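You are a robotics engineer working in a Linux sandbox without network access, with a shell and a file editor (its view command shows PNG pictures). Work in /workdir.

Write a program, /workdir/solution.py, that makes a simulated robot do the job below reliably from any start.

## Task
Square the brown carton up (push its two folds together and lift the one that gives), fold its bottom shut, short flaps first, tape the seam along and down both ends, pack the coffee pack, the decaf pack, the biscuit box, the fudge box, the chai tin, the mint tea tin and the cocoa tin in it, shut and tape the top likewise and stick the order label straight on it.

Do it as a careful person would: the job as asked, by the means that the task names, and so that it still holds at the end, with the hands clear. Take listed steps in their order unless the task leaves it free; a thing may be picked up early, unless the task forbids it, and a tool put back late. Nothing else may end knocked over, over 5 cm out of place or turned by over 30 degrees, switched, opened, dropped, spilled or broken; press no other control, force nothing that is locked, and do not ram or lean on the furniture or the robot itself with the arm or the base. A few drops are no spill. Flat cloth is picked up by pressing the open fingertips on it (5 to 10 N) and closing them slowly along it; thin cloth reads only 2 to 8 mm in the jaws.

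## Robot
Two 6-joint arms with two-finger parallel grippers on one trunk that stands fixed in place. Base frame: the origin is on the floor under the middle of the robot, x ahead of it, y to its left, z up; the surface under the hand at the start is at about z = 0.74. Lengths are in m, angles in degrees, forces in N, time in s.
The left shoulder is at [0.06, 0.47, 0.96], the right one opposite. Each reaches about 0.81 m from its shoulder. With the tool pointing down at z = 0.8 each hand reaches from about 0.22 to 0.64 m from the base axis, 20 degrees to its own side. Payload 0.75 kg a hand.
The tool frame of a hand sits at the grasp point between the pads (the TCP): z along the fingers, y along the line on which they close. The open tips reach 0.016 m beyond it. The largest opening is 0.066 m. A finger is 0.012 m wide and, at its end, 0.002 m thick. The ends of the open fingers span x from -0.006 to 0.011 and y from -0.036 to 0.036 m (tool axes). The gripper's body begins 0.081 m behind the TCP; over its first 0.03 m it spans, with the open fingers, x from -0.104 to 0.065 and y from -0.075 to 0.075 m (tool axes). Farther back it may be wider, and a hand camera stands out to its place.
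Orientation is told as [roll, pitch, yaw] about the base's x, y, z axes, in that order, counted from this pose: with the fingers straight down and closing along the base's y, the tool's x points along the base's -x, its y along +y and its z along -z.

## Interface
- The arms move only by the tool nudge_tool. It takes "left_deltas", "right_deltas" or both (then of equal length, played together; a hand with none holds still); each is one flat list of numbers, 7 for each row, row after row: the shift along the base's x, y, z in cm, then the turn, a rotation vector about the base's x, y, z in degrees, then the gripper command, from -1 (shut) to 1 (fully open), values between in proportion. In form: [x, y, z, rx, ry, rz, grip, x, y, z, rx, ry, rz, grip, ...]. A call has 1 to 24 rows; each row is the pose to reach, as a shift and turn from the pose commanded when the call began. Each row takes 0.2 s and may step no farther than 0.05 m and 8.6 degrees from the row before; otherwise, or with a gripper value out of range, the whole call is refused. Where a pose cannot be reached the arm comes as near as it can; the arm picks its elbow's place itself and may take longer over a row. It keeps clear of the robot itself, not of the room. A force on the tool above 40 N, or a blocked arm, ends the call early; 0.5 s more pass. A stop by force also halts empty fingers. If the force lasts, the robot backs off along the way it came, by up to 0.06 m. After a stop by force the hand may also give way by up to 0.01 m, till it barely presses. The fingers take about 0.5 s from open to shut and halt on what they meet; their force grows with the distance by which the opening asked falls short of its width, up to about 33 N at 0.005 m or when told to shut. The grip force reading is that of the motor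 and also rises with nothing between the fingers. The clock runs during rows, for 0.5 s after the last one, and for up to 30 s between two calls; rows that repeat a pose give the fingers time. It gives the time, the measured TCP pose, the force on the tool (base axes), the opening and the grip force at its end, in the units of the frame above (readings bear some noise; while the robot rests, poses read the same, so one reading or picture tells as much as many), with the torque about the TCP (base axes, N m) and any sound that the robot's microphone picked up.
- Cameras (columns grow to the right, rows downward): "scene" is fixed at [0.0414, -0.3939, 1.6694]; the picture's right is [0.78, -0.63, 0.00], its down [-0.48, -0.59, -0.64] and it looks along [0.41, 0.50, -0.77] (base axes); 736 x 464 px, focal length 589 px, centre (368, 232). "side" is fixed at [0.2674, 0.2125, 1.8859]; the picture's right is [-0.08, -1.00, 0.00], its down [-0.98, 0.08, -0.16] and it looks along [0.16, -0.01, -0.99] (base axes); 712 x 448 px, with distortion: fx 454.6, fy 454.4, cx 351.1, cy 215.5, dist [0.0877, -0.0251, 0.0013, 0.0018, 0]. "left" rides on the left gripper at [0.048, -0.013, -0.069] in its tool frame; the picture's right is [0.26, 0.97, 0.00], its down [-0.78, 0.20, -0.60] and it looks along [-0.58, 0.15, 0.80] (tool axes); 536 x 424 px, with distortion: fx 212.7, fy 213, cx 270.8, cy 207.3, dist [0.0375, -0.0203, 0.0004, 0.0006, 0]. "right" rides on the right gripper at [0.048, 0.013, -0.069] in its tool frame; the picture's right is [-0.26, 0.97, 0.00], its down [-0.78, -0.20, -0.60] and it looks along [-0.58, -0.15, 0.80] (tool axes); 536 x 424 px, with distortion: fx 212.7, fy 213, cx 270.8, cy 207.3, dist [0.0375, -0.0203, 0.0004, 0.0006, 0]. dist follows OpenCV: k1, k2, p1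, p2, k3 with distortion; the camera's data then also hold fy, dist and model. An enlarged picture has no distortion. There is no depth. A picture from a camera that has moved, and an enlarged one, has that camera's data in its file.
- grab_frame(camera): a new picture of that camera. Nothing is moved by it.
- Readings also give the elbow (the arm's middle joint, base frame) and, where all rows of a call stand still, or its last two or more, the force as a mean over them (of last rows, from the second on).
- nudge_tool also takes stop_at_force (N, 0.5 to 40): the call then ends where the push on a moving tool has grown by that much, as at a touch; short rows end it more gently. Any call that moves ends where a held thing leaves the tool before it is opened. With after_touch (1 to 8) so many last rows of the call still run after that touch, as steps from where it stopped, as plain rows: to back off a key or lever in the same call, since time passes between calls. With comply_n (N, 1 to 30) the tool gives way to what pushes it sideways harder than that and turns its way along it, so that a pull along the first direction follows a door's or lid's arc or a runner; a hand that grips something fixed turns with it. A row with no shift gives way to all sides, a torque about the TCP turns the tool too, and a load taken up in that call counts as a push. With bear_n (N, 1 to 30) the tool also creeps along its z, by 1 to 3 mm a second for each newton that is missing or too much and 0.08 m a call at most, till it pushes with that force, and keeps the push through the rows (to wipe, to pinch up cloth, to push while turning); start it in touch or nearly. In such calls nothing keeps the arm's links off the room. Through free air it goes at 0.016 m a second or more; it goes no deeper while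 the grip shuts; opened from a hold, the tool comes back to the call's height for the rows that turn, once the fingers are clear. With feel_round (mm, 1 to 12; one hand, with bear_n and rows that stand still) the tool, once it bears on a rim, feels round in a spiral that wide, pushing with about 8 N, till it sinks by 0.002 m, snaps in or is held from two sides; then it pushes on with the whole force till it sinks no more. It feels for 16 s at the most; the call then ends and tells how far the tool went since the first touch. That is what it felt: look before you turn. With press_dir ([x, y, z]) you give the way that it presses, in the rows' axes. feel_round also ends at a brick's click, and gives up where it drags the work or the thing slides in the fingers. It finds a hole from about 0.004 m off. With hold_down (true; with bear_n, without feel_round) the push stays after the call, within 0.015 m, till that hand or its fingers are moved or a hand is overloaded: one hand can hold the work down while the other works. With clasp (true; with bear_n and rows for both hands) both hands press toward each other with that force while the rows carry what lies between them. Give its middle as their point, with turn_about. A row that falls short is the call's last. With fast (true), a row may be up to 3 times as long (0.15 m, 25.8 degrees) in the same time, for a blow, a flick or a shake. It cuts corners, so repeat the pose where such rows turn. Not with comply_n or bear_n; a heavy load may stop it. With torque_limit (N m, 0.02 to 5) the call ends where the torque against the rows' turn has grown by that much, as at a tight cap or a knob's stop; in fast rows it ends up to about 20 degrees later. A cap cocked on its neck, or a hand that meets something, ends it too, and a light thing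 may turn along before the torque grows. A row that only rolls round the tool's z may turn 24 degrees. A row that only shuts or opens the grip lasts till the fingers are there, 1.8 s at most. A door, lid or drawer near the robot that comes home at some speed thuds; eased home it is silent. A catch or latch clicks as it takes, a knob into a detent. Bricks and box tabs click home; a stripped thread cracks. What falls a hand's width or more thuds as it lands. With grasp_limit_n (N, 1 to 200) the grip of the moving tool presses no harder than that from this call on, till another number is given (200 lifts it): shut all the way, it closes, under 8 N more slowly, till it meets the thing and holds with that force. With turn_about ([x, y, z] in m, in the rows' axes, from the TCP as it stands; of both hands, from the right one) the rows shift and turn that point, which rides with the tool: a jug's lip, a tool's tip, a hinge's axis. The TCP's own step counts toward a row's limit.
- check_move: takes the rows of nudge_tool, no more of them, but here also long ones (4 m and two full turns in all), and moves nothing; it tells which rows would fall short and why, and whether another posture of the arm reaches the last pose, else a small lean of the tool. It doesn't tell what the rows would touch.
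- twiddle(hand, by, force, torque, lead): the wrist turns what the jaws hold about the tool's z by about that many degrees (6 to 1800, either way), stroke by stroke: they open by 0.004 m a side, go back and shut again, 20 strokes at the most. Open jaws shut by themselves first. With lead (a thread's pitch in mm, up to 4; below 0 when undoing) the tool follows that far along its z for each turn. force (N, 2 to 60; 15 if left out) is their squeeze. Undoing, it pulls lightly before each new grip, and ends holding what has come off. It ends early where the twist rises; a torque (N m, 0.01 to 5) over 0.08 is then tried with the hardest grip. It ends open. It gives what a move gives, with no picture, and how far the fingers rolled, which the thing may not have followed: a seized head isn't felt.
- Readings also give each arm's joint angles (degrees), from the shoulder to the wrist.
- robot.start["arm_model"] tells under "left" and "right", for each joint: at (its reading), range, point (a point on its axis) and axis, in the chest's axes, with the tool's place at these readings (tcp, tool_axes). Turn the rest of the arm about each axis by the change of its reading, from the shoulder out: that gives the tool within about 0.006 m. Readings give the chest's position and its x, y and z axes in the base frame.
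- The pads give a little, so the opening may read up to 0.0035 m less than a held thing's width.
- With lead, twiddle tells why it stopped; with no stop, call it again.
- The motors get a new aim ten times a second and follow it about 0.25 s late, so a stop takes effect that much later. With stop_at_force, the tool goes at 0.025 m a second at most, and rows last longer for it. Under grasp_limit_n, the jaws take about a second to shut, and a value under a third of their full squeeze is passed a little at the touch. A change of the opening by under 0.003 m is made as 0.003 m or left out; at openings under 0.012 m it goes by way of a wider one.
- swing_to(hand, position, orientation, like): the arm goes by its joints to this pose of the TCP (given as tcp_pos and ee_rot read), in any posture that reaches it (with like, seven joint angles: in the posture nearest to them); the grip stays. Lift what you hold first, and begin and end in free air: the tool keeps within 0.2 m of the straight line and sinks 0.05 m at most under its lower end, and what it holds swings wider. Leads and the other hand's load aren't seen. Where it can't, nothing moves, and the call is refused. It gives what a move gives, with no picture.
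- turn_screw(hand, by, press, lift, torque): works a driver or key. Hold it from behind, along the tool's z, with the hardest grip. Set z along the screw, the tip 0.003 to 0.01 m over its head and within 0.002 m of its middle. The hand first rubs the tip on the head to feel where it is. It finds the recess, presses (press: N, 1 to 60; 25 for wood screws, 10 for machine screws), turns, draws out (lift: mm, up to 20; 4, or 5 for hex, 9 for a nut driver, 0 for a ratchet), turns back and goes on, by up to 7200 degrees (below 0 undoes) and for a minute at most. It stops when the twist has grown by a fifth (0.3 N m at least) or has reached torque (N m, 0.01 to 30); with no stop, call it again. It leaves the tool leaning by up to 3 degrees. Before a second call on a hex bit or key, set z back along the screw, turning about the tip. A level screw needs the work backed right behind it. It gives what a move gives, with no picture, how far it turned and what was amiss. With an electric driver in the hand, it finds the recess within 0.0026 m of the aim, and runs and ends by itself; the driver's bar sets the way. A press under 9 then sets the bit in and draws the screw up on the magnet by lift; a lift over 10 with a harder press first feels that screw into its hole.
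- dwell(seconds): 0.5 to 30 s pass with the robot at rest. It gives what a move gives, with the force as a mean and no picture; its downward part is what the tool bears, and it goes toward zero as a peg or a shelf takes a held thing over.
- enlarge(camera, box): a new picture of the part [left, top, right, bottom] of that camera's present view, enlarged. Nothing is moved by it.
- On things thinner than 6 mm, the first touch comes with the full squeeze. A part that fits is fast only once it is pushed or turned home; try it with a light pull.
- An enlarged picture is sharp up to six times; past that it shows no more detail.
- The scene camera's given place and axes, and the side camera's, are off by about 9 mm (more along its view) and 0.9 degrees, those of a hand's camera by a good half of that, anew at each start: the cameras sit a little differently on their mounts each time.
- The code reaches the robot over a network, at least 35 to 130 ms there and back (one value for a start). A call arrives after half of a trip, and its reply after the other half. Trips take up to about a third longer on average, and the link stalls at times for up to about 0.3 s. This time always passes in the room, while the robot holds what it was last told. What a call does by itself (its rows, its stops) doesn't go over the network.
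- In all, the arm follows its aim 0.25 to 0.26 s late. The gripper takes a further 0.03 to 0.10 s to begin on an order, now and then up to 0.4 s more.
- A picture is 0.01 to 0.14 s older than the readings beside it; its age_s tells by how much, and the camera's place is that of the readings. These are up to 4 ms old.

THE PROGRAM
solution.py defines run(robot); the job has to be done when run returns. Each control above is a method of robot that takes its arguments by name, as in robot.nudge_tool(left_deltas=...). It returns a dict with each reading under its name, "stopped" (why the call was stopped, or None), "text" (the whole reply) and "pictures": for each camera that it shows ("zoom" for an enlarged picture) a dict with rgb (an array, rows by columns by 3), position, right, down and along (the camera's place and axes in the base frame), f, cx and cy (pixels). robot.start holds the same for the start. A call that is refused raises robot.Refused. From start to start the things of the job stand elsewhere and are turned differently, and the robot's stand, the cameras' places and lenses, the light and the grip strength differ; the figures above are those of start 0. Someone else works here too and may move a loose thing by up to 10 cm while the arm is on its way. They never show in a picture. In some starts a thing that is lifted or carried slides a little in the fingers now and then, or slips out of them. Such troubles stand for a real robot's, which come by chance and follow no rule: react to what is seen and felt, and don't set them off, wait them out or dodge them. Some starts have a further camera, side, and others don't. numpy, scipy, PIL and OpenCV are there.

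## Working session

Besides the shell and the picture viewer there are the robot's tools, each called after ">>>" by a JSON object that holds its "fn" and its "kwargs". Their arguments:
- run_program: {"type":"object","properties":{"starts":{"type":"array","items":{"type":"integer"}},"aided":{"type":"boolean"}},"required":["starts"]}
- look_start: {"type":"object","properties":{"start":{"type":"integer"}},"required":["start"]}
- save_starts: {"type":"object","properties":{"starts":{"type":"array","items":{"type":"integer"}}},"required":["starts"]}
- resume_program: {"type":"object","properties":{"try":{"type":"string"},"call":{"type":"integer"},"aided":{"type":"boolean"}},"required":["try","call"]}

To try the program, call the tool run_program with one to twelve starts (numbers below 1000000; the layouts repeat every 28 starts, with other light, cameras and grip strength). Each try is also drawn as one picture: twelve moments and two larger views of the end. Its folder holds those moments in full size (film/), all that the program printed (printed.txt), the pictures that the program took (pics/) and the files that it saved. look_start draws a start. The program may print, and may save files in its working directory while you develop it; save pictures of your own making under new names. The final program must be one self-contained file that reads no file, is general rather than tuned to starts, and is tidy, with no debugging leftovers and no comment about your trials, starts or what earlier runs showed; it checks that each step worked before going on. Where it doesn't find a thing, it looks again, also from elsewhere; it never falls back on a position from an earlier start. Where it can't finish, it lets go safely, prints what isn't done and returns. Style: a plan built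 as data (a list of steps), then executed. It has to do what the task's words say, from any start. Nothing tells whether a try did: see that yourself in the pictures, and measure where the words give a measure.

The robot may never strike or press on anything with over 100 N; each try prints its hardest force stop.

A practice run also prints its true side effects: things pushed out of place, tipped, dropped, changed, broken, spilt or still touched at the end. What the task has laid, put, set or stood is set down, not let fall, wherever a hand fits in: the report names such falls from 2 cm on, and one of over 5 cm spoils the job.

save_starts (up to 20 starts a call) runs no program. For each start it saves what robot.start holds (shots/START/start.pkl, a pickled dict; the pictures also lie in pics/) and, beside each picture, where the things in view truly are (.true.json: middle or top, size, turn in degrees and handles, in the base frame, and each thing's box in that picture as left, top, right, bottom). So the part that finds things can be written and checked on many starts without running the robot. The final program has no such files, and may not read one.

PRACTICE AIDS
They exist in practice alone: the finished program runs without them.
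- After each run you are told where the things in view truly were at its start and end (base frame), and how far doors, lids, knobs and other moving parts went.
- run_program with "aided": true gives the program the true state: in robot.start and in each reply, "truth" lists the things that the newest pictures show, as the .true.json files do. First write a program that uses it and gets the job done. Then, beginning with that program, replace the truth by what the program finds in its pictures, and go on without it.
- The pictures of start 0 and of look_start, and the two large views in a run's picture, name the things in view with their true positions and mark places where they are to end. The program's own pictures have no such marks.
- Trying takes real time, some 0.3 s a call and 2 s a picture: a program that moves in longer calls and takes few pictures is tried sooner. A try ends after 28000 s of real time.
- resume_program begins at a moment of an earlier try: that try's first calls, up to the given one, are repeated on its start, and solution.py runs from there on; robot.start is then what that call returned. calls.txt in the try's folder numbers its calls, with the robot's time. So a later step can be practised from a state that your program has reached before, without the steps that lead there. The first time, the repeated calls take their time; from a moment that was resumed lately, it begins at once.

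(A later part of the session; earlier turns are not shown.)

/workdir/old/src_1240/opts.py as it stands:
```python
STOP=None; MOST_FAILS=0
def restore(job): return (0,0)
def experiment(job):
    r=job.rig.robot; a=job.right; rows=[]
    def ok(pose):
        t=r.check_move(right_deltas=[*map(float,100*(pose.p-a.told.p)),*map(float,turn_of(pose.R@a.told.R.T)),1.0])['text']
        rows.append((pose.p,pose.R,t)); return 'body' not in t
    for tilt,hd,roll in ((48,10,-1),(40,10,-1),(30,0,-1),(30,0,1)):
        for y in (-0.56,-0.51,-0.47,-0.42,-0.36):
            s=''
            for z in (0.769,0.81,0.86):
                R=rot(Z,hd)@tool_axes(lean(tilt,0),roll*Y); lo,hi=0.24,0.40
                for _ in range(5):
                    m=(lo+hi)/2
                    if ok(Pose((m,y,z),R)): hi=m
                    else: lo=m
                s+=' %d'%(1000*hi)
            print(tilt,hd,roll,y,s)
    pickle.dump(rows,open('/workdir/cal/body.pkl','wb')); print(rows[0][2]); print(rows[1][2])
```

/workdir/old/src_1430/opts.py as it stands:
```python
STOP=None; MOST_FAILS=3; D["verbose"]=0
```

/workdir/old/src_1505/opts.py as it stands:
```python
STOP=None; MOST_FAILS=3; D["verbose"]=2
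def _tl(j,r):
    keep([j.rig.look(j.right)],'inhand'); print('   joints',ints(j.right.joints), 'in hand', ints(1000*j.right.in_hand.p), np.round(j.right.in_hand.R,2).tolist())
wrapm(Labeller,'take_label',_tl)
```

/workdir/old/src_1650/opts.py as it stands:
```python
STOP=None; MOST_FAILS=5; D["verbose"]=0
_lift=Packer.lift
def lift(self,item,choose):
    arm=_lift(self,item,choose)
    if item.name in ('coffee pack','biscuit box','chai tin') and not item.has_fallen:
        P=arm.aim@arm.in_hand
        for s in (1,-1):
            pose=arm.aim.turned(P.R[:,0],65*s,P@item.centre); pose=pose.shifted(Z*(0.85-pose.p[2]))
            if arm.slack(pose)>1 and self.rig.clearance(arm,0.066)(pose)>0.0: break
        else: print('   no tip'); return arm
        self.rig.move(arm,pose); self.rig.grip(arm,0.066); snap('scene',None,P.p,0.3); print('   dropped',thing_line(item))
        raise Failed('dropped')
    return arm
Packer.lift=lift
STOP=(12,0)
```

>>> {"fn": "run_program", "kwargs": {"starts": [42,45,35,30,29,39,34,37], "aided": true}}

```text
start 42: the program ran to its end; ended at 96 s after 54 calls; force stops 0; side effects: none; picture: runs/187_start42/film.png
truly, at the start (base frame, m): brown carton middle [0.4, 0.065, 0.742], turned -90.0 degrees; coffee pack middle [0.358, 0.385, 0.757], turned -163.0 degrees; brown carton inside top [0.355, 0.065, 0.828], turned -90.0 degrees; decaf pack middle [0.623, 0.361, 0.757], turned -174.0 degrees; biscuit box middle [0.333, 0.485, 0.755], turned -90.0 degrees; fudge box middle [0.575, 0.464, 0.754], turned 37.0 degrees; chai tin middle [0.458, 0.279, 0.758], turned 102.0 degrees; mint tea tin middle [0.474, 0.482, 0.758], turned 23.0 degrees; cocoa tin middle [0.364, 0.285, 0.758], turned -137.0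 degrees; order label middle [0.645, -0.32, 0.815], turned -90.0 degrees; brown carton front bottom flap middle [0.306, 0.065, 0.742], turned to 0.0 degrees (shut 90.0, open 0.0); brown carton left bottom flap middle [0.31, 0.1, 0.749], turned to 0.0 degrees (shut 90.0, open 0.0); brown carton back bottom flap middle [0.306, -0.105, 0.752], turned to 0.0 degrees (shut 90.0, open 0.0); brown carton left wall middle [0.4, 0.1, 0.749], turned to 2.0 degrees (shut 90.0, open 0.0); brown carton right bottom flap middle [0.31, -0.14, 0.745], turned to -0.0 degrees (shut 90.0, open 0.0); brown carton back wall middle [0.4, -0.105, 0.752], turned to 178.0 degrees (shut 90.0, open 0.0)
truly, at the end (base frame, m): brown carton middle [0.397, 0.043, 0.742], turned -90.0 degrees; coffee pack middle [0.358, 0.385, 0.757], turned -163.0 degrees; brown carton inside top [0.352, 0.043, 0.828], turned -90.0 degrees; decaf pack middle [0.623, 0.361, 0.757], turned -174.0 degrees; biscuit box middle [0.333, 0.485, 0.755], turned -90.0 degrees; fudge box middle [0.575, 0.464, 0.754], turned 37.0 degrees; chai tin middle [0.458, 0.279, 0.758], turned 102.0 degrees; mint tea tin middle [0.474, 0.482, 0.758], turned 23.0 degrees; cocoa tin middle [0.364, 0.285, 0.758], turned -137.0 degrees; order label middle [0.645, -0.32, 0.815], turned -90.0 degrees; brown carton right wall middle [0.396, -0.075, 0.829], turned to 92.3 degrees (shut 90.0, open 0.0); brown carton right bottom flap middle [0.306, -0.075, 0.829], turned to 0.0 degrees (shut 90.0, open 0.0); brown carton right top flap middle [0.486, -0.076, 0.829], turned to 0.0 degrees (shut 90.0, open 0.0); brown carton back wall middle [0.397, 0.05, 0.915], turned to 87.7 degrees (shut 90.0, open 0.0); brown carton back bottom flap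 middle [0.303, 0.051, 0.915], turned to 0.0 degrees (shut 90.0, open 0.0); brown carton left wall middle [0.397, 0.168, 0.829], turned to 92.3 degrees (shut 90.0, open 0.0)
truly, parts that move: brown carton front bottom flap turns from 90 (shut) to 0 (open) degrees: 0 at the start, 0 to 0 on the way, 0 at the end; brown carton left bottom flap turns from 90 (shut) to 0 (open) degrees: 0 at the start, 0 to 0 on the way, -0 at the end; brown carton back bottom flap turns from 90 (shut) to 0 (open) degrees: 0 at the start, 0 to 0 on the way, 0 at the end; brown carton left wall turns from 90 (shut) to 0 (open) degrees: 2 at the start, 2 to 135 on the way, 92.3 at the end; brown carton right bottom flap turns from 90 (shut) to 0 (open) degrees: -0 at the start, -0 to -0 on the way, 0 at the end; brown carton back wall turns from 90 (shut) to 0 (open) degrees: 178 at the start, 45 to 178 on the way, 87.7 at the end; brown carton back top flap turns from 90 (shut) to 0 (open) degrees: 0 at the start, 0 to 0 on the way, 0 at the end; brown carton front top flap turns from 90 (shut) to 0 (open) degrees: 0 at the start, 0 to 0 on the way, 0 at the end

start 45: the program ran to its end; ended at 147 s after 84 calls; force stops 0; side effects: none; picture: runs/187_start45/film.png
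truly, at the start (base frame, m): brown carton middle [0.465, 0.018, 0.742], turned -97.0 degrees; coffee pack middle [0.453, 0.272, 0.757], turned 76.0 degrees; brown carton inside top [0.421, 0.024, 0.828], turned -97.0 degrees; decaf pack middle [0.375, 0.28, 0.757], turned -92.0 degrees; biscuit box middle [0.468, 0.446, 0.755], turned -116.0 degrees; fudge box middle [0.6, 0.182, 0.754], turned -137.0 degrees; chai tin middle [0.289, 0.38, 0.758], turned 25.0 degrees; mint tea tin middle [0.359, 0.489, 0.758], turned -50.0 degrees; cocoa tin middle [0.582, 0.404, 0.758], turned -174.0 degrees; order label middle [0.645, -0.32, 0.815], turned -90.0 degrees; brown carton front bottom flap middle [0.372, 0.03, 0.742], turned to 0.0 degrees (shut 90.0, open 0.0); brown carton back bottom flap middle [0.35, -0.138, 0.752], turned to 0.0 degrees (shut 90.0, open 0.0); brown carton left bottom flap middle [0.38, 0.065, 0.749], turned to 0.0 degrees (shut 90.0, open 0.0); brown carton back wall middle [0.443, -0.15, 0.752], turned to 178.0 degrees (shut 90.0, open 0.0); brown carton left wall middle [0.47, 0.053, 0.749], turned to 2.0 degrees (shut 90.0, open 0.0); brown carton left top flap middle [0.559, 0.041, 0.749], turned to 0.0 degrees (shut 90.0, open 0.0)
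truly, at the end (base frame, m): brown carton middle [0.471, 0.015, 0.742], turned -100.0 degrees; coffee pack middle [0.453, 0.272, 0.757], turned 76.0 degrees; brown carton inside top [0.427, 0.023, 0.828], turned -100.0 degrees; decaf pack middle [0.375, 0.28, 0.757], turned -92.0 degrees; biscuit box middle [0.468, 0.446, 0.755], turned -116.0 degrees; fudge box middle [0.584, 0.277, 0.754], turned 90.0 degrees; chai tin middle [0.289, 0.38, 0.758], turned 25.0 degrees; mint tea tin middle [0.359, 0.489, 0.758], turned -50.0 degrees; cocoa tin middle [0.582, 0.404, 0.758], turned -174.0 degrees; order label middle [0.645, -0.32, 0.815], turned -90.0 degrees; brown carton right wall middle [0.45, -0.101, 0.829], turned to 92.4 degrees (shut 90.0, open 0.0); brown carton right top flap middle [0.539, -0.117, 0.828], turned to 0.0 degrees (shut 90.0, open 0.0); brown carton right bottom flap middle [0.362, -0.085, 0.828], turned to 0.0 degrees (shut 90.0, open 0.0); brown carton back wall middle [0.472, 0.022, 0.915], turned to 87.6 degrees (shut 90.0, open 0.0); brown carton back top flap middle [0.565, 0.006, 0.915], turned to 0.0 degrees (shut 90.0, open 0.0); brown carton back bottom flap middle [0.38, 0.039, 0.915], turned to 0.0 degrees (shut 90.0, open 0.0)
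truly, parts that move: brown carton front bottom flap turns from 90 (shut) to 0 (open) degrees: 0 at the start, 0 to 0 on the way, -0 at the end; brown carton back bottom flap turns from 90 (shut) to 0 (open) degrees: 0 at the start, 0 to 0 on the way, 0 at the end; brown carton left bottom flap turns from 90 (shut) to 0 (open) degrees: 0 at the start, 0 to 0 on the way, 0 at the end; brown carton back wall turns from 90 (shut) to 0 (open) degrees: 178 at the start, 45 to 178 on the way, 87.6 at the end; brown carton left wall turns from 90 (shut) to 0 (open) degrees: 2 at the start, 2 to 135 on the way, 92.4 at the end; brown carton left top flap turns from 90 (shut) to 0 (open) degrees: 0 at the start, 0 to 0 on the way, 0 at the end; brown carton front top flap turns from 90 (shut) to 0 (open) degrees: 0 at the start, 0 to 0 on the way, -0 at the end; brown carton back top flap turns from 90 (shut) to 0 (open) degrees: 0 at the start, 0 to 0 on the way, 0 at the end

start 35: the program ran to its end; ended at 149 s after 94 calls; force stops 0; side effects: none; picture: runs/187_start35/film.png
truly, at the start (base frame, m): brown carton middle [0.432, 0.075, 0.742], turned -86.0 degrees; coffee pack middle [0.333, 0.344, 0.757], turned 131.0 degrees; brown carton inside top [0.388, 0.072, 0.828], turned -86.0 degrees; decaf pack middle [0.618, 0.335, 0.757], turned 42.0 degrees; biscuit box middle [0.638, 0.468, 0.755], turned -9.0 degrees; fudge box middle [0.505, 0.384, 0.754], turned 35.0 degrees; chai tin middle [0.315, 0.532, 0.758], turned 121.0 degrees; mint tea tin middle [0.458, 0.472, 0.758], turned 82.0 degrees; cocoa tin middle [0.638, 0.169, 0.758], turned -173.0 degrees; order label middle [0.725, -0.273, 0.815], turned -116.0 degrees; brown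 carton front bottom flap middle [0.339, 0.068, 0.742], turned to 0.0 degrees (shut 90.0, open 0.0); brown carton left bottom flap middle [0.34, 0.103, 0.749], turned to 0.0 degrees (shut 90.0, open 0.0); brown carton back bottom flap middle [0.351, -0.101, 0.752], turned to 0.0 degrees (shut 90.0, open 0.0); brown carton right bottom flap middle [0.357, -0.136, 0.745], turned to -0.0 degrees (shut 90.0, open 0.0); brown carton left wall middle [0.43, 0.11, 0.749], turned to 2.0 degrees (shut 90.0, open 0.0); brown carton back wall middle [0.444, -0.095, 0.752], turned to 178.0 degrees (shut 90.0, open 0.0)
truly, at the end (base frame, m): brown carton middle [0.432, 0.074, 0.742], turned -89.0 degrees; coffee pack middle [0.333, 0.344, 0.757], turned 131.0 degrees; brown carton inside top [0.387, 0.073, 0.828], turned -89.0 degrees; decaf pack middle [0.618, 0.335, 0.757], turned 42.0 degrees; biscuit box middle [0.638, 0.468, 0.755], turned -9.0 degrees; fudge box middle [0.505, 0.384, 0.754], turned 35.0 degrees; chai tin middle [0.315, 0.532, 0.758], turned 121.0 degrees; mint tea tin middle [0.458, 0.472, 0.758], turned 82.0 degrees; cocoa tin middle [0.638, 0.169, 0.758], turned -173.0 degrees; order label middle [0.725, -0.273, 0.815], turned -116.0 degrees; brown carton right bottom flap middle [0.345, -0.046, 0.828], turned to 0.0 degrees (shut 90.0, open 0.0); brown carton right wall middle [0.435, -0.044, 0.829], turned to 92.4 degrees (shut 90.0, open 0.0); brown carton back bottom flap middle [0.338, 0.079, 0.915], turned to 0.0 degrees (shut 90.0, open 0.0); brown carton back wall middle [0.432, 0.082, 0.915], turned to 87.6 degrees (shut 90.0, open 0.0); brown carton right top flap middle [0.525, -0.042, 0.828], turned to 0.0 degrees (shut 90.0, open 0.0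); brown carton back top flap middle [0.526, 0.084, 0.915], turned to 0.0 degrees (shut 90.0, open 0.0)
truly, parts that move: brown carton front bottom flap turns from 90 (shut) to 0 (open) degrees: 0 at the start, 0 to 0 on the way, -0 at the end; brown carton left bottom flap turns from 90 (shut) to 0 (open) degrees: 0 at the start, 0 to 0 on the way, 0 at the end; brown carton back bottom flap turns from 90 (shut) to 0 (open) degrees: 0 at the start, 0 to 0 on the way, 0 at the end; brown carton right bottom flap turns from 90 (shut) to 0 (open) degrees: -0 at the start, -0 to -0 on the way, 0 at the end; brown carton left wall turns from 90 (shut) to 0 (open) degrees: 2 at the start, 2 to 135 on the way, 92.4 at the end; brown carton back wall turns from 90 (shut) to 0 (open) degrees: 178 at the start, 45 to 178 on the way, 87.6 at the end; brown carton back top flap turns from 90 (shut) to 0 (open) degrees: 0 at the start, 0 to 0 on the way, 0 at the end; brown carton right top flap turns from 90 (shut) to 0 (open) degrees: -0 at the start, -0 to -0 on the way, 0 at the end

start 30: the program ran to its end; ended at 136 s after 81 calls; force stops 0; side effects: none; picture: runs/187_start30/film.png
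truly, at the start (base frame, m): brown carton middle [0.438, -0.018, 0.742], turned -89.0 degrees; coffee pack middle [0.412, 0.181, 0.757], turned 102.0 degrees; brown carton inside top [0.394, -0.018, 0.828], turned -89.0 degrees; decaf pack middle [0.637, 0.222, 0.757], turned 70.0 degrees; biscuit box middle [0.528, 0.225, 0.755], turned -124.0 degrees; fudge box middle [0.63, 0.378, 0.754], turned -68.0 degrees; chai tin middle [0.314, 0.175, 0.758], turned 170.0 degrees; mint tea tin middle [0.36, 0.369, 0.758], turned 5.0 degrees; cocoa tin middle [0.479, 0.333, 0.758], turned -6.0 degrees; order label middle [0.686, -0.296, 0.815], turned -106.0 degrees; brown carton front bottom flap middle [0.344, -0.019, 0.742], turned to 0.0 degrees (shut 90.0, open 0.0); brown carton left bottom flap middle [0.348, 0.017, 0.749], turned to 0.0 degrees (shut 90.0, open 0.0); brown carton left wall middle [0.438, 0.018, 0.749], turned to 2.0 degrees (shut 90.0, open 0.0); brown carton back bottom flap middle [0.346, -0.188, 0.752], turned to 0.0 degrees (shut 90.0, open 0.0); brown carton back wall middle [0.44, -0.187, 0.752], turned to 178.0 degrees (shut 90.0, open 0.0); brown carton right bottom flap middle [0.351, -0.223, 0.745], turned to -0.0 degrees (shut 90.0, open 0.0)
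truly, at the end (base frame, m): coffee pack middle [0.369, 0.277, 0.757], turned 180.0 degrees; brown carton inside top [0.398, -0.017, 0.828], turned -91.0 degrees; decaf pack middle [0.637, 0.222, 0.757], turned 70.0 degrees; biscuit box middle [0.528, 0.225, 0.755], turned -124.0 degrees; fudge box middle [0.63, 0.378, 0.754], turned -68.0 degrees; chai tin middle [0.317, 0.193, 0.758], turned -177.0 degrees; mint tea tin middle [0.36, 0.369, 0.758], turned 5.0 degrees; cocoa tin middle [0.479, 0.333, 0.758], turned -6.0 degrees; order label middle [0.686, -0.296, 0.815], turned -106.0 degrees; brown carton right wall middle [0.439, -0.136, 0.829], turned to 92.3 degrees (shut 90.0, open 0.0); brown carton right bottom flap middle [0.349, -0.134, 0.829], turned to 0.0 degrees (shut 90.0, open 0.0); brown carton right top flap middle [0.529, -0.139, 0.829], turned to 0.0 degrees (shut 90.0, open 0.0); brown carton back wall middle [0.442, -0.011, 0.915], turned to 87.7 degrees (shut 90.0, open 0.0); brown carton back bottom flap middle [0.349, -0.009, 0.915], turned to 0.0 degrees (shut 90.0, open 0.0); brown carton left wall middle [0.446, 0.107, 0.829], turned to 92.3 degrees (shut 90.0, open 0.0); brown carton back top flap middle [0.536, -0.013, 0.915], turned to 0.0 degrees (shut 90.0, open 0.0)
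truly, parts that move: brown carton front bottom flap turns from 90 (shut) to 0 (open) degrees: 0 at the start, 0 to 0 on the way, -0 at the end; brown carton left bottom flap turns from 90 (shut) to 0 (open) degrees: 0 at the start, 0 to 0.7 on the way, 0.7 at the end; brown carton left wall turns from 90 (shut) to 0 (open) degrees: 2 at the start, 2 to 135 on the way, 92.3 at the end; brown carton back bottom flap turns from 90 (shut) to 0 (open) degrees: 0 at the start, 0 to 0 on the way, 0 at the end; brown carton back wall turns from 90 (shut) to 0 (open) degrees: 178 at the start, 45 to 178 on the way, 87.7 at the end; brown carton right bottom flap turns from 90 (shut) to 0 (open) degrees: -0 at the start, -0 to -0 on the way, 0 at the end; brown carton left top flap turns from 90 (shut) to 0 (open) degrees: 0 at the start, 0 to 0 on the way, 0 at the end; brown carton front top flap turns from 90 (shut) to 0 (open) degrees: 0 at the start, 0 to 0 on the way, -0 at the end

start 29: the program ran to its end; ended at 142 s after 87 calls; force stops 1, the hardest at 40 N; side effects: none; picture: runs/187_start29/film.png
truly, at the start (base frame, m): brown carton middle [0.408, 0.033, 0.742], turned -78.0 degrees; coffee pack middle [0.328, 0.335, 0.757], turned 0.0 degrees; brown carton inside top [0.365, 0.023, 0.828], turned -78.0 degrees; decaf pack middle [0.347, 0.465, 0.757], turned 122.0 degrees; biscuit box middle [0.499, 0.283, 0.755], turned 96.0 degrees; fudge box middle [0.666, 0.375, 0.754], turned 103.0 degrees; chai tin middle [0.64, 0.279, 0.758], turned -71.0 degrees; mint tea tin middle [0.449, 0.468, 0.758], turned 162.0 degrees; cocoa tin middle [0.361, 0.208, 0.758], turned -166.0 degrees; order label middle [0.73, -0.256, 0.815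], turned -62.0 degrees; brown carton front bottom flap middle [0.316, 0.013, 0.742], turned to 0.0 degrees (shut 90.0, open 0.0); brown carton left bottom flap middle [0.313, 0.048, 0.749], turned to 0.0 degrees (shut 90.0, open 0.0); brown carton back bottom flap middle [0.352, -0.153, 0.752], turned to 0.0 degrees (shut 90.0, open 0.0); brown carton left wall middle [0.401, 0.067, 0.749], turned to 2.0 degrees (shut 90.0, open 0.0); brown carton right bottom flap middle [0.363, -0.186, 0.745], turned to -0.0 degrees (shut 90.0, open 0.0); brown carton back wall middle [0.443, -0.133, 0.752], turned to 178.0 degrees (shut 90.0, open 0.0)
truly, at the end (base frame, m): brown carton middle [0.412, 0.02, 0.742], turned -81.0 degrees; coffee pack middle [0.328, 0.335, 0.757], turned 0.0 degrees; brown carton inside top [0.368, 0.013, 0.828], turned -81.0 degrees; decaf pack middle [0.347, 0.465, 0.757], turned 122.0 degrees; biscuit box middle [0.499, 0.283, 0.755], turned 96.0 degrees; fudge box middle [0.666, 0.375, 0.754], turned 103.0 degrees; chai tin middle [0.64, 0.279, 0.758], turned -71.0 degrees; mint tea tin middle [0.449, 0.468, 0.758], turned 162.0 degrees; cocoa tin middle [0.407, 0.259, 0.758], turned -169.0 degrees; order label middle [0.73, -0.256, 0.815], turned -62.0 degrees; brown carton right bottom flap middle [0.343, -0.111, 0.828], turned to 0.0 degrees (shut 90.0, open 0.0); brown carton right wall middle [0.432, -0.097, 0.829], turned to 92.4 degrees (shut 90.0, open 0.0); brown carton back bottom flap middle [0.318, 0.012, 0.915], turned to 0.0 degrees (shut 90.0, open 0.0); brown carton back wall middle [0.411, 0.027, 0.915], turned to 87.6 degrees (shut 90.0, open 0.0); brown carton right top flap middle [0.52, -0.082, 0.828], turned to 0.0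 degrees (shut 90.0, open 0.0); brown carton left wall middle [0.392, 0.144, 0.829], turned to 92.4 degrees (shut 90.0, open 0.0)
truly, parts that move: brown carton front bottom flap turns from 90 (shut) to 0 (open) degrees: 0 at the start, 0 to 0 on the way, 0 at the end; brown carton left bottom flap turns from 90 (shut) to 0 (open) degrees: 0 at the start, 0 to 0 on the way, 0 at the end; brown carton back bottom flap turns from 90 (shut) to 0 (open) degrees: 0 at the start, 0 to 0 on the way, 0 at the end; brown carton left wall turns from 90 (shut) to 0 (open) degrees: 2 at the start, 2 to 135 on the way, 92.4 at the end; brown carton right bottom flap turns from 90 (shut) to 0 (open) degrees: -0 at the start, -0 to -0 on the way, 0 at the end; brown carton back wall turns from 90 (shut) to 0 (open) degrees: 178 at the start, 45 to 178 on the way, 87.6 at the end; brown carton back top flap turns from 90 (shut) to 0 (open) degrees: 0 at the start, 0 to 0 on the way, 0 at the end; brown carton front top flap turns from 90 (shut) to 0 (open) degrees: 0 at the start, 0 to 0 on the way, 0 at the end

start 39: the program ran to its end; ended at 121 s after 69 calls; force stops 0; side effects: none; picture: runs/187_start39/film.png
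truly, at the start (base frame, m): brown carton middle [0.45, -0.085, 0.742], turned -90.0 degrees; coffee pack middle [0.471, 0.331, 0.757], turned -152.0 degrees; brown carton inside top [0.405, -0.085, 0.828], turned -90.0 degrees; decaf pack middle [0.344, 0.332, 0.757], turned 161.0 degrees; biscuit box middle [0.667, -0.175, 0.755], turned 141.0 degrees; fudge box middle [0.679, 0.134, 0.754], turned -100.0 degrees; chai tin middle [0.315, 0.248, 0.758], turned -9.0 degrees; mint tea tin middle [0.387, 0.203, 0.758], turned -152.0 degrees; cocoa tin middle [0.542, 0.08, 0.758], turned -92.0 degrees; order label middle [0.695, -0.47, 0.815], turned -90.0 degrees; brown carton front bottom flap middle [0.356, -0.085, 0.742], turned to 0.0 degrees (shut 90.0, open 0.0); brown carton left bottom flap middle [0.36, -0.05, 0.749], turned to 0.0 degrees (shut 90.0, open 0.0); brown carton back bottom flap middle [0.356, -0.255, 0.752], turned to 0.0 degrees (shut 90.0, open 0.0); brown carton left wall middle [0.45, -0.05, 0.749], turned to 2.0 degrees (shut 90.0, open 0.0); brown carton right bottom flap middle [0.36, -0.29, 0.745], turned to -0.0 degrees (shut 90.0, open 0.0); brown carton back wall middle [0.45, -0.255, 0.752], turned to 178.0 degrees (shut 90.0, open 0.0)
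truly, at the end (base frame, m): brown carton middle [0.451, -0.1, 0.742], turned -89.0 degrees; coffee pack middle [0.471, 0.331, 0.757], turned -152.0 degrees; brown carton inside top [0.406, -0.1, 0.828], turned -89.0 degrees; decaf pack middle [0.344, 0.332, 0.757], turned 161.0 degrees; biscuit box middle [0.667, -0.175, 0.755], turned 141.0 degrees; fudge box middle [0.679, 0.134, 0.754], turned -100.0 degrees; chai tin middle [0.315, 0.248, 0.758], turned -9.0 degrees; mint tea tin middle [0.387, 0.203, 0.758], turned -152.0 degrees; cocoa tin middle [0.544, 0.204, 0.758], turned -120.0 degrees; order label middle [0.695, -0.47, 0.815], turned -90.0 degrees; brown carton right wall middle [0.452, -0.218, 0.829], turned to 92.2 degrees (shut 90.0, open 0.0); brown carton right bottom flap middle [0.362, -0.219, 0.829], turned to 0.0 degrees (shut 90.0, open 0.0); brown carton right top flap middle [0.542, -0.218, 0.829], turned to 0.0 degrees (shut 90.0, open 0.0); brown carton back wall middle [0.451, -0.093, 0.915], turned to 87.8 degrees (shut 90.0, open 0.0); brown carton back bottom flap middle [0.357, -0.094, 0.915], turned to 0.0 degrees (shut 90.0, open 0.0); brown carton left wall middle [0.45, 0.025, 0.829], turned to 92.2 degrees (shut 90.0, open 0.0)
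truly, parts that move: brown carton front bottom flap turns from 90 (shut) to 0 (open) degrees: 0 at the start, 0 to 0 on the way, 0 at the end; brown carton left bottom flap turns from 90 (shut) to 0 (open) degrees: 0 at the start, 0 to 0 on the way, -0 at the end; brown carton back bottom flap turns from 90 (shut) to 0 (open) degrees: 0 at the start, 0 to 0 on the way, 0 at the end; brown carton left wall turns from 90 (shut) to 0 (open) degrees: 2 at the start, 2 to 135 on the way, 92.2 at the end; brown carton right bottom flap turns from 90 (shut) to 0 (open) degrees: -0 at the start, -0 to -0 on the way, 0 at the end; brown carton back wall turns from 90 (shut) to 0 (open) degrees: 178 at the start, 45 to 178 on the way, 87.8 at the end; brown carton left top flap turns from 90 (shut) to 0 (open) degrees: 0 at the start, 0 to 0 on the way, -0 at the end; brown carton front top flap turns from 90 (shut) to 0 (open) degrees: 0 at the start, 0 to 0 on the way, 0 at the end

start 34: the program ran to its end; ended at 98 s after 55 calls; force stops 0; side effects: none; picture: runs/187_start34/film.png
truly, at the start (base frame, m): brown carton middle [0.5, -0.035, 0.742], turned -90.0 degrees; coffee pack middle [0.401, 0.21, 0.757], turned 21.0 degrees; brown carton inside top [0.455, -0.035, 0.828], turned -90.0 degrees; decaf pack middle [0.561, 0.382, 0.757], turned -132.0 degrees; biscuit box middle [0.56, 0.18, 0.755], turned -88.0 degrees; fudge box middle [0.663, 0.158, 0.754], turned 84.0 degrees; chai tin middle [0.681, 0.352, 0.758], turned -111.0 degrees; mint tea tin middle [0.443, 0.369, 0.758], turned 122.0 degrees; cocoa tin middle [0.357, 0.319, 0.758], turned 59.0 degrees; order label middle [0.745, -0.42, 0.815], turned -90.0 degrees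; brown carton front bottom flap middle [0.406, -0.035, 0.742], turned to 0.0 degrees (shut 90.0, open 0.0); brown carton left bottom flap middle [0.41, 0.0, 0.749], turned to 0.0 degrees (shut 90.0, open 0.0); brown carton back bottom flap middle [0.406, -0.205, 0.752], turned to 0.0 degrees (shut 90.0, open 0.0); brown carton left wall middle [0.5, 0.0, 0.749], turned to 2.0 degrees (shut 90.0, open 0.0); brown carton back wall middle [0.5, -0.205, 0.752], turned to 178.0 degrees (shut 90.0, open 0.0); brown carton left top flap middle [0.59, 0.0, 0.749], turned to 0.0 degrees (shut 90.0, open 0.0)
truly, at the end (base frame, m): brown carton middle [0.499, -0.053, 0.742], turned -91.0 degrees; coffee pack middle [0.401, 0.21, 0.757], turned 21.0 degrees; brown carton inside top [0.454, -0.053, 0.828], turned -91.0 degrees; decaf pack middle [0.561, 0.382, 0.757], turned -132.0 degrees; biscuit box middle [0.56, 0.18, 0.755], turned -88.0 degrees; fudge box middle [0.663, 0.158, 0.754], turned 84.0 degrees; chai tin middle [0.681, 0.352, 0.758], turned -111.0 degrees; mint tea tin middle [0.443, 0.369, 0.758], turned 122.0 degrees; cocoa tin middle [0.357, 0.319, 0.758], turned 59.0 degrees; order label middle [0.745, -0.42, 0.815], turned -90.0 degrees; brown carton right bottom flap middle [0.407, -0.17, 0.829], turned to 0.0 degrees (shut 90.0, open 0.0); brown carton right wall middle [0.497, -0.172, 0.829], turned to 92.2 degrees (shut 90.0, open 0.0); brown carton back bottom flap middle [0.405, -0.045, 0.915], turned to 0.0 degrees (shut 90.0, open 0.0); brown carton back wall middle [0.499, -0.046, 0.915], turned to 87.8 degrees (shut 90.0, open 0.0); brown carton left wall middle [0.501, 0.072, 0.829], turned to 92.2 degrees (shut 90.0, open 0.0); brown carton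 left bottom flap middle [0.411, 0.073, 0.829], turned to -0.0 degrees (shut 90.0, open 0.0)
truly, parts that move: brown carton front bottom flap turns from 90 (shut) to 0 (open) degrees: 0 at the start, 0 to 0 on the way, 0 at the end; brown carton left bottom flap turns from 90 (shut) to 0 (open) degrees: 0 at the start, 0 to 0 on the way, -0 at the end; brown carton back bottom flap turns from 90 (shut) to 0 (open) degrees: 0 at the start, 0 to 0 on the way, 0 at the end; brown carton left wall turns from 90 (shut) to 0 (open) degrees: 2 at the start, 2 to 135 on the way, 92.2 at the end; brown carton back wall turns from 90 (shut) to 0 (open) degrees: 178 at the start, 45 to 178 on the way, 87.8 at the end; brown carton left top flap turns from 90 (shut) to 0 (open) degrees: 0 at the start, 0 to 0 on the way, -0 at the end; brown carton front top flap turns from 90 (shut) to 0 (open) degrees: 0 at the start, 0 to 0 on the way, 0 at the end; brown carton back top flap turns from 90 (shut) to 0 (open) degrees: 0 at the start, 0 to 0 on the way, 0 at the end

start 37: the program ran to its end; ended at 99 s after 54 calls; force stops 0; side effects: none; picture: runs/187_start37/film.png
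truly, at the start (base frame, m): brown carton middle [0.413, 0.019, 0.742], turned -91.0 degrees; coffee pack middle [0.328, 0.225, 0.757], turned -6.0 degrees; brown carton inside top [0.369, 0.019, 0.828], turned -91.0 degrees; decaf pack middle [0.419, 0.219, 0.757], turned -88.0 degrees; biscuit box middle [0.539, 0.229, 0.755], turned 94.0 degrees; fudge box middle [0.476, 0.345, 0.754], turned 92.0 degrees; chai tin middle [0.347, 0.406, 0.758], turned -111.0 degrees; mint tea tin middle [0.659, 0.369, 0.758], turned -123.0 degrees; cocoa tin middle [0.562, 0.368, 0.758], turned -120.0 degrees; order label middle [0.73, -0.354, 0.815], turned -76.0 degrees; brown carton front bottom flap middle [0.319, 0.02, 0.742], turned to 0.0 degrees (shut 90.0, open 0.0); brown carton left bottom flap middle [0.324, 0.055, 0.749], turned to 0.0 degrees (shut 90.0, open 0.0); brown carton back bottom flap middle [0.318, -0.15, 0.752], turned to 0.0 degrees (shut 90.0, open 0.0); brown carton left wall middle [0.414, 0.054, 0.749], turned to 2.0 degrees (shut 90.0, open 0.0); brown carton back wall middle [0.411, -0.151, 0.752], turned to 178.0 degrees (shut 90.0, open 0.0); brown carton front top flap middle [0.507, 0.018, 0.742], turned to 0.0 degrees (shut 90.0, open 0.0)
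truly, at the end (base frame, m): brown carton middle [0.408, 0.001, 0.742], turned -91.0 degrees; coffee pack middle [0.327, 0.225, 0.757], turned -7.0 degrees; decaf pack middle [0.435, 0.231, 0.757], turned -82.0 degrees; biscuit box middle [0.539, 0.229, 0.755], turned 94.0 degrees; fudge box middle [0.476, 0.345, 0.754], turned 92.0 degrees; chai tin middle [0.347, 0.406, 0.758], turned -111.0 degrees; mint tea tin middle [0.659, 0.369, 0.758], turned -123.0 degrees; cocoa tin middle [0.562, 0.368, 0.758], turned -120.0 degrees; order label middle [0.73, -0.354, 0.815], turned -76.0 degrees; brown carton right bottom flap middle [0.317, -0.116, 0.829], turned to 0.0 degrees (shut 90.0, open 0.0); brown carton right wall middle [0.406, -0.117, 0.829], turned to 92.3 degrees (shut 90.0, open 0.0); brown carton back bottom flap middle [0.315, 0.01, 0.915], turned to 0.0 degrees (shut 90.0, open 0.0); brown carton back wall middle [0.408, 0.008, 0.915], turned to 87.7 degrees (shut 90.0, open 0.0); brown carton left wall middle [0.41, 0.127, 0.829], turned to 92.3 degrees (shut 90.0, open 0.0); brown carton left bottom flap middle [0.32, 0.128, 0.829], turned to -0.0 degrees (shut 90.0, open 0.0); brown carton right top flap middle [0.496, -0.118, 0.829], turned to 0.0 degrees (shut 90.0, open 0.0)
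truly, parts that move: brown carton front bottom flap turns from 90 (shut) to 0 (open) degrees: 0 at the start, 0 to 0 on the way, 0 at the end; brown carton left bottom flap turns from 90 (shut) to 0 (open) degrees: 0 at the start, 0 to 0 on the way, -0 at the end; brown carton back bottom flap turns from 90 (shut) to 0 (open) degrees: 0 at the start, 0 to 0 on the way, 0 at the end; brown carton left wall turns from 90 (shut) to 0 (open) degrees: 2 at the start, 2 to 135 on the way, 92.3 at the end; brown carton back wall turns from 90 (shut) to 0 (open) degrees: 178 at the start, 45 to 178 on the way, 87.7 at the end; brown carton front top flap turns from 90 (shut) to 0 (open) degrees: 0 at the start, 0 to 0 on the way, 0 at the end; brown carton left top flap turns from 90 (shut) to 0 (open) degrees: 0 at the start, 0 to 0 on the way, -0 at the end; brown carton back top flap turns from 90 (shut) to 0 (open) degrees: 0 at the start, 0 to 0 on the way, 0 at the end
```

```bash
cd /workdir; for d in runs/187_*; do echo "== $d"; grep -v -E "pick_out|confirm True|STEP [013]|tape\(|set down|lifted" $d/log.txt | cut -c1-150; done
```

```text
== runs/187_start29
STEP 2.0 free_fold  t=30.9
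   watch t=64 m0.97 q0.91 n4 est (427,-39,744) y11 sh-0 U(0,0,0,0) | err(0,1,-3) -0.0 up(10,2,0) phi2 
STEP 2.1 square  t=64.5
  >> t=76.4 stopped in row 1 (left hand): the force on the tool passed its limit at 40 N (the readings are from after the stop); the commanded pose is
   FAILED t=76.4 | l p(419,175,769) e(0,0,0) r0.0 F(2,0,2) o4.3 | r p(465,-236,771) e(0,0,0) r0.0 F(0,0,0) o66.0
    est (427,-39,744) y11 sh-0 U(0,0,0,0) | err(0,1,-3) -0.1 up(10,2,0) phi2 
square the carton up: stopped in row 1 (left hand): the force on the tool passed its limit at 40 N (the readings are from after the stop); the command
   watch t=89 m0.98 q0.90 n4 est (427,-39,744) y11 sh-0 U(0,0,0,0) | err(-1,1,-3) -0.0 up(10,2,0) phi2 
   recovered t=89
STEP 2.2 check false t=89.0
STEP 2.0 free_fold  t=89.0
STEP 2.1 square  t=89.0
     t=99.7 l(-2,0,1) F(-2,2,8) r(-3,0,3) F(-12,-7,20)
     t=104.7 l(-3,0,0) F(3,-3,-2) r(1,-1,0) F(-5,-4,2)
     t=105.9 l(-3,1,-1) F(2,3,-1) r(0,3,0) F(-5,-8,1)
     t=109.3 l(-1,3,-1) F(2,10,1) r(0,5,-1) F(0,-12,0)
     t=113.6 l(1,-1,0) F(2,1,1) r(2,4,-2) F(-3,-4,8)
   watch t=141 m0.98 q0.89 n4 est (412,25,829) y9 sh92 U(0,0,0,0) | err(0,2,0) -0.0 up(10,2,0) phi92 
== runs/187_start30
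STEP 2.0 free_fold  t=30.4
   spare place coffee pack (365,275,0)
   watch t=85 m0.96 q0.98 n4 est (441,-83,746) y-1 sh2 U(0,0,0,0) | err(-3,0,0) -0.0 up(10,0,0) phi2 
STEP 2.1 square  t=85.3
     t=94.4 l(-2,1,2) F(-7,6,10) r(2,0,3) F(-7,-6,17)
     t=99.2 l(-2,1,0) F(-2,0,0) r(0,-1,-1) F(-5,-3,1)
     t=100.4 l(-3,1,0) F(-2,6,0) r(0,2,-1) F(-2,-7,2)
     t=103.9 l(-2,2,0) F(1,11,1) r(2,1,-4) F(-1,-12,1)
     t=108.1 l(0,-2,-3) F(3,1,-1) r(4,4,-1) F(-1,-2,11)
   watch t=135 m0.97 q0.87 n4 est (440,-14,829) y-1 sh92 U(0,0,0,0) | err(-3,0,0) 0.1 up(10,0,0) phi92 
== runs/187_start34
STEP 2.0 free_fold  t=29.7
STEP 2.1 square  t=29.7
     t=57.5 l(0,1,2) F(-8,8,10) r(1,0,3) F(-5,-2,11)
     t=61.9 l(0,1,1) F(-4,3,1) r(0,-1,1) F(-6,-2,2)
     t=63.1 l(0,-1,1) F(1,4,0) r(-1,0,1) F(-5,-8,0)
     t=66.5 l(0,0,0) F(-2,13,-1) r(0,0,-1) F(-1,-11,0)
     t=70.7 l(-1,-2,-4) F(6,-1,-5) r(-1,4,-2) F(-4,-2,7)
   watch t=97 m0.98 q0.87 n4 est (489,-50,829) y-1 sh92 U(0,0,0,0) | err(-10,-1,0) -0.0 up(10,0,0) phi92 
== runs/187_start35
STEP 2.0 free_fold  t=29.4
   watch t=61 m0.96 q0.96 n4 est (451,15,747) y2 sh2 U(0,0,0,0) | err(9,2,0) 0.2 up(10,0,0) phi2 
STEP 2.1 square  t=61.4
     t=71.6 l(-1,0,2) F(-1,2,10) r(-1,0,6) F(-11,-7,22)
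     t=76.5 l(-2,0,0) F(7,-3,-1) r(3,-1,-2) F(-5,-5,0)
     t=77.8 l(-4,0,0) F(-1,5,-3) r(1,1,-2) F(-1,-5,1)
     t=81.1 l(-3,5,-1) F(5,11,-1) r(5,-8,-7) F(-2,-17,-2)
     t=84.1 l(-4,3,0) F(5,3,-2) r(-3,4,-1) F(-2,-5,1)
     t=85.7 l(-2,-1,-2) F(0,0,-4) r(0,2,-5) F(0,0,-3)
   FAILED t=85.7 | l p(444,241,839) e(-2,-1,-2) r0.4 F(0,0,-4) o8.3 | r p(456,-183,848) e(0,2,-5) r0.1 F(0,0,-3) o66.1
    est (451,23,747) y2 sh2 U(0,0,0,0) | err(13,3,0) 0.0 up(10,0,0) phi2 
square the carton up: the fold doesn't give
   watch t=98 m0.97 q0.96 n4 est (447,22,747) y2 sh2 U(0,0,0,0) | err(8,2,1) 0.3 up(10,0,0) phi2 
   recovered t=98
STEP 2.2 check false t=98.0
STEP 2.0 free_fold  t=98.0
STEP 2.1 square  t=98.0
     t=108.9 l(-2,0,1) F(-4,3,11) r(2,0,6) F(-8,-6,18)
     t=113.5 l(-2,0,0) F(4,-2,0) r(1,-2,-1) F(-4,-5,2)
     t=114.7 l(-2,0,0) F(0,5,0) r(-1,1,-1) F(-1,-7,1)
     t=118.0 l(-2,2,0) F(1,11,-2) r(-1,2,-3) F(-1,-11,0)
     t=122.2 l(0,-1,0) F(1,1,2) r(1,4,-4) F(-2,-5,8)
   watch t=148 m0.98 q0.92 n4 est (440,81,829) y1 sh92 U(0,0,0,0) | err(8,3,0) 0.0 up(10,0,0) phi92 
== runs/187_start37
STEP 2.0 free_fold  t=30.0
STEP 2.1 square  t=30.0
     t=57.4 l(0,0,2) F(-6,6,11) r(-1,0,4) F(-6,-4,19)
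     t=62.1 l(2,0,1) F(-2,2,-1) r(0,-2,-1) F(-5,-4,2)
     t=63.3 l(1,-2,1) F(-1,6,-2) r(0,1,0) F(-2,-8,2)
     t=66.7 l(2,-1,1) F(0,11,-1) r(1,2,-1) F(-1,-12,1)
     t=70.9 l(3,0,-1) F(2,2,1) r(2,2,0) F(-2,-4,11)
   watch t=98 m0.98 q0.87 n4 est (410,8,829) y-1 sh92 U(0,0,0,0) | err(1,3,0) 0.3 up(10,0,0) phi92 
== runs/187_start39
   spare place cocoa tin (540,200,60)
STEP 2.0 free_fold  t=71.6
STEP 2.1 square  t=71.6
     t=79.9 l(1,1,3) F(-4,5,7) r(-1,-1,4) F(-7,-4,21)
     t=84.6 l(1,1,1) F(-2,1,1) r(0,-2,-1) F(-5,-2,2)
     t=85.8 l(1,0,1) F(7,0,2) r(0,-1,-1) F(-4,-8,3)
     t=89.3 l(3,2,1) F(-5,16,-1) r(0,0,0) F(0,-11,0)
     t=93.5 l(0,-1,-5) F(6,-3,-7) r(2,3,0) F(-2,-1,9)
   watch t=120 m0.98 q0.91 n4 est (448,-100,829) y1 sh92 U(0,0,0,0) | err(-3,-4,0) 0.1 up(10,0,0) phi92 
== runs/187_start42
STEP 2.0 free_fold  t=29.2
STEP 2.1 square  t=29.2
     t=55.9 l(-1,-1,2) F(-1,1,10) r(1,0,3) F(-8,-7,18)
     t=60.6 l(-2,-1,0) F(5,-4,-1) r(1,0,1) F(-5,-4,2)
     t=61.8 l(-2,0,0) F(-1,5,0) r(0,1,0) F(-4,-8,3)
     t=65.2 l(-2,1,0) F(2,10,-2) r(2,1,0) F(0,-12,0)
     t=69.3 l(0,-2,0) F(2,1,1) r(2,3,0) F(0,-2,9)
   watch t=95 m0.98 q0.85 n4 est (398,46,829) y-0 sh92 U(0,0,0,0) | err(2,-1,0) -0.2 up(10,0,0) phi92 
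== runs/187_start45
STEP 2.0 free_fold  t=30.5
   spare place fudge box (590,275,90)
   watch t=94 m0.97 q0.98 n4 est (469,-41,746) y-9 sh2 U(0,0,0,0) | err(5,1,-1) -0.2 up(10,-2,0) phi2 
STEP 2.1 square  t=94.4
     t=105.5 l(0,1,1) F(-5,2,4) r(-4,-1,5) F(-12,-7,24)
     t=110.3 l(0,2,-1) F(0,0,-1) r(2,-1,-1) F(-5,-3,1)
     t=111.5 l(0,2,0) F(-3,6,-1) r(2,0,-1) F(-4,-8,2)
     t=115.0 l(1,5,0) F(1,13,-2) r(1,2,-2) F(-4,-12,2)
     t=119.4 l(1,-2,1) F(1,1,1) r(4,3,-1) F(-3,-3,10)
   watch t=146 m0.98 q0.86 n4 est (477,22,829) y-10 sh93 U(0,0,0,0) | err(6,3,0) -0.0 up(10,-2,0) phi92 
```

```bash
cd /workdir; ls; ls src; wc -l src/*.py; cat build.sh; cat src/opts.py; ls runs | tail -12
```

```text
__pycache__
brief.sh
build.sh
cal
calib1.py
dry.py
ed.py
extra.py
lay.pkl
lg.sh
logs.sh
mont.py
off.py
old
peek.py
pics
py
runs
shots
show.sh
solution.py
src
start0
states
t1.py
t10.py
t11.py
t12.py
t13.py
t14.py
t15.py
t16.py
t17.py
t18.py
t19.py
t2.py
t20.py
t21.py
t22.py
t23.py
t24.py
t25.py
t26.py
t27.py
t28.py
t3.py
t4.py
t5.py
t6.py
t7.py
t8.py
t9.py
tools.py
truecal.pkl
u1.py
u10.py
u11.py
u12.py
u13.py
u14.py
u15.py
u16.py
u17.py
u18.py
u2.py
u3.py
u4.py
u5.py
u6.py
u7.py
u8.py
u9.py
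uv.py
v
calib.py
core.py
dev.py
fold.py
job.py
label.py
opts.py
pack.py
plan.py
rig.py
see.py
tape.py
    85 src/calib.py
   254 src/core.py
   212 src/dev.py
   298 src/fold.py
   226 src/job.py
    83 src/label.py
     4 src/opts.py
   255 src/pack.py
    81 src/plan.py
   226 src/rig.py
   454 src/see.py
   159 src/tape.py
  2337 total
#!/bin/bash
# build.sh [final] : concatenates the sources into solution.py
cd /workdir; F="core see calib rig job fold tape pack label plan"; [ "$1" != final ] && F="$F dev opts"
for f in $F; do [ -f src/$f.py ] && { cat src/$f.py; echo; echo; }; done | sed -e :a -e '/^\n*$/{$d;N;ba' -e '}' > solution.py; python3 -m py_compile solution.py
STOP=(3,0); MOST_FAILS=3; D["verbose"]=0
def _sq(self,r,*a,**k):
    if D['step']==(2,1) and len(k.get('touching',()))==2: print('     t=%.1f'%now(),*['%s%s F%s'%(a.name[0],ints(1000*(a.pose.p-a.aim.p)),ints(a.force)) for a in self.arms])
wrapm(Rig,'follow',_sq)
184_start45
184_start46
185_start42
186_start42
187_start29
187_start30
187_start34
187_start35
187_start37
187_start39
187_start42
187_start45
```

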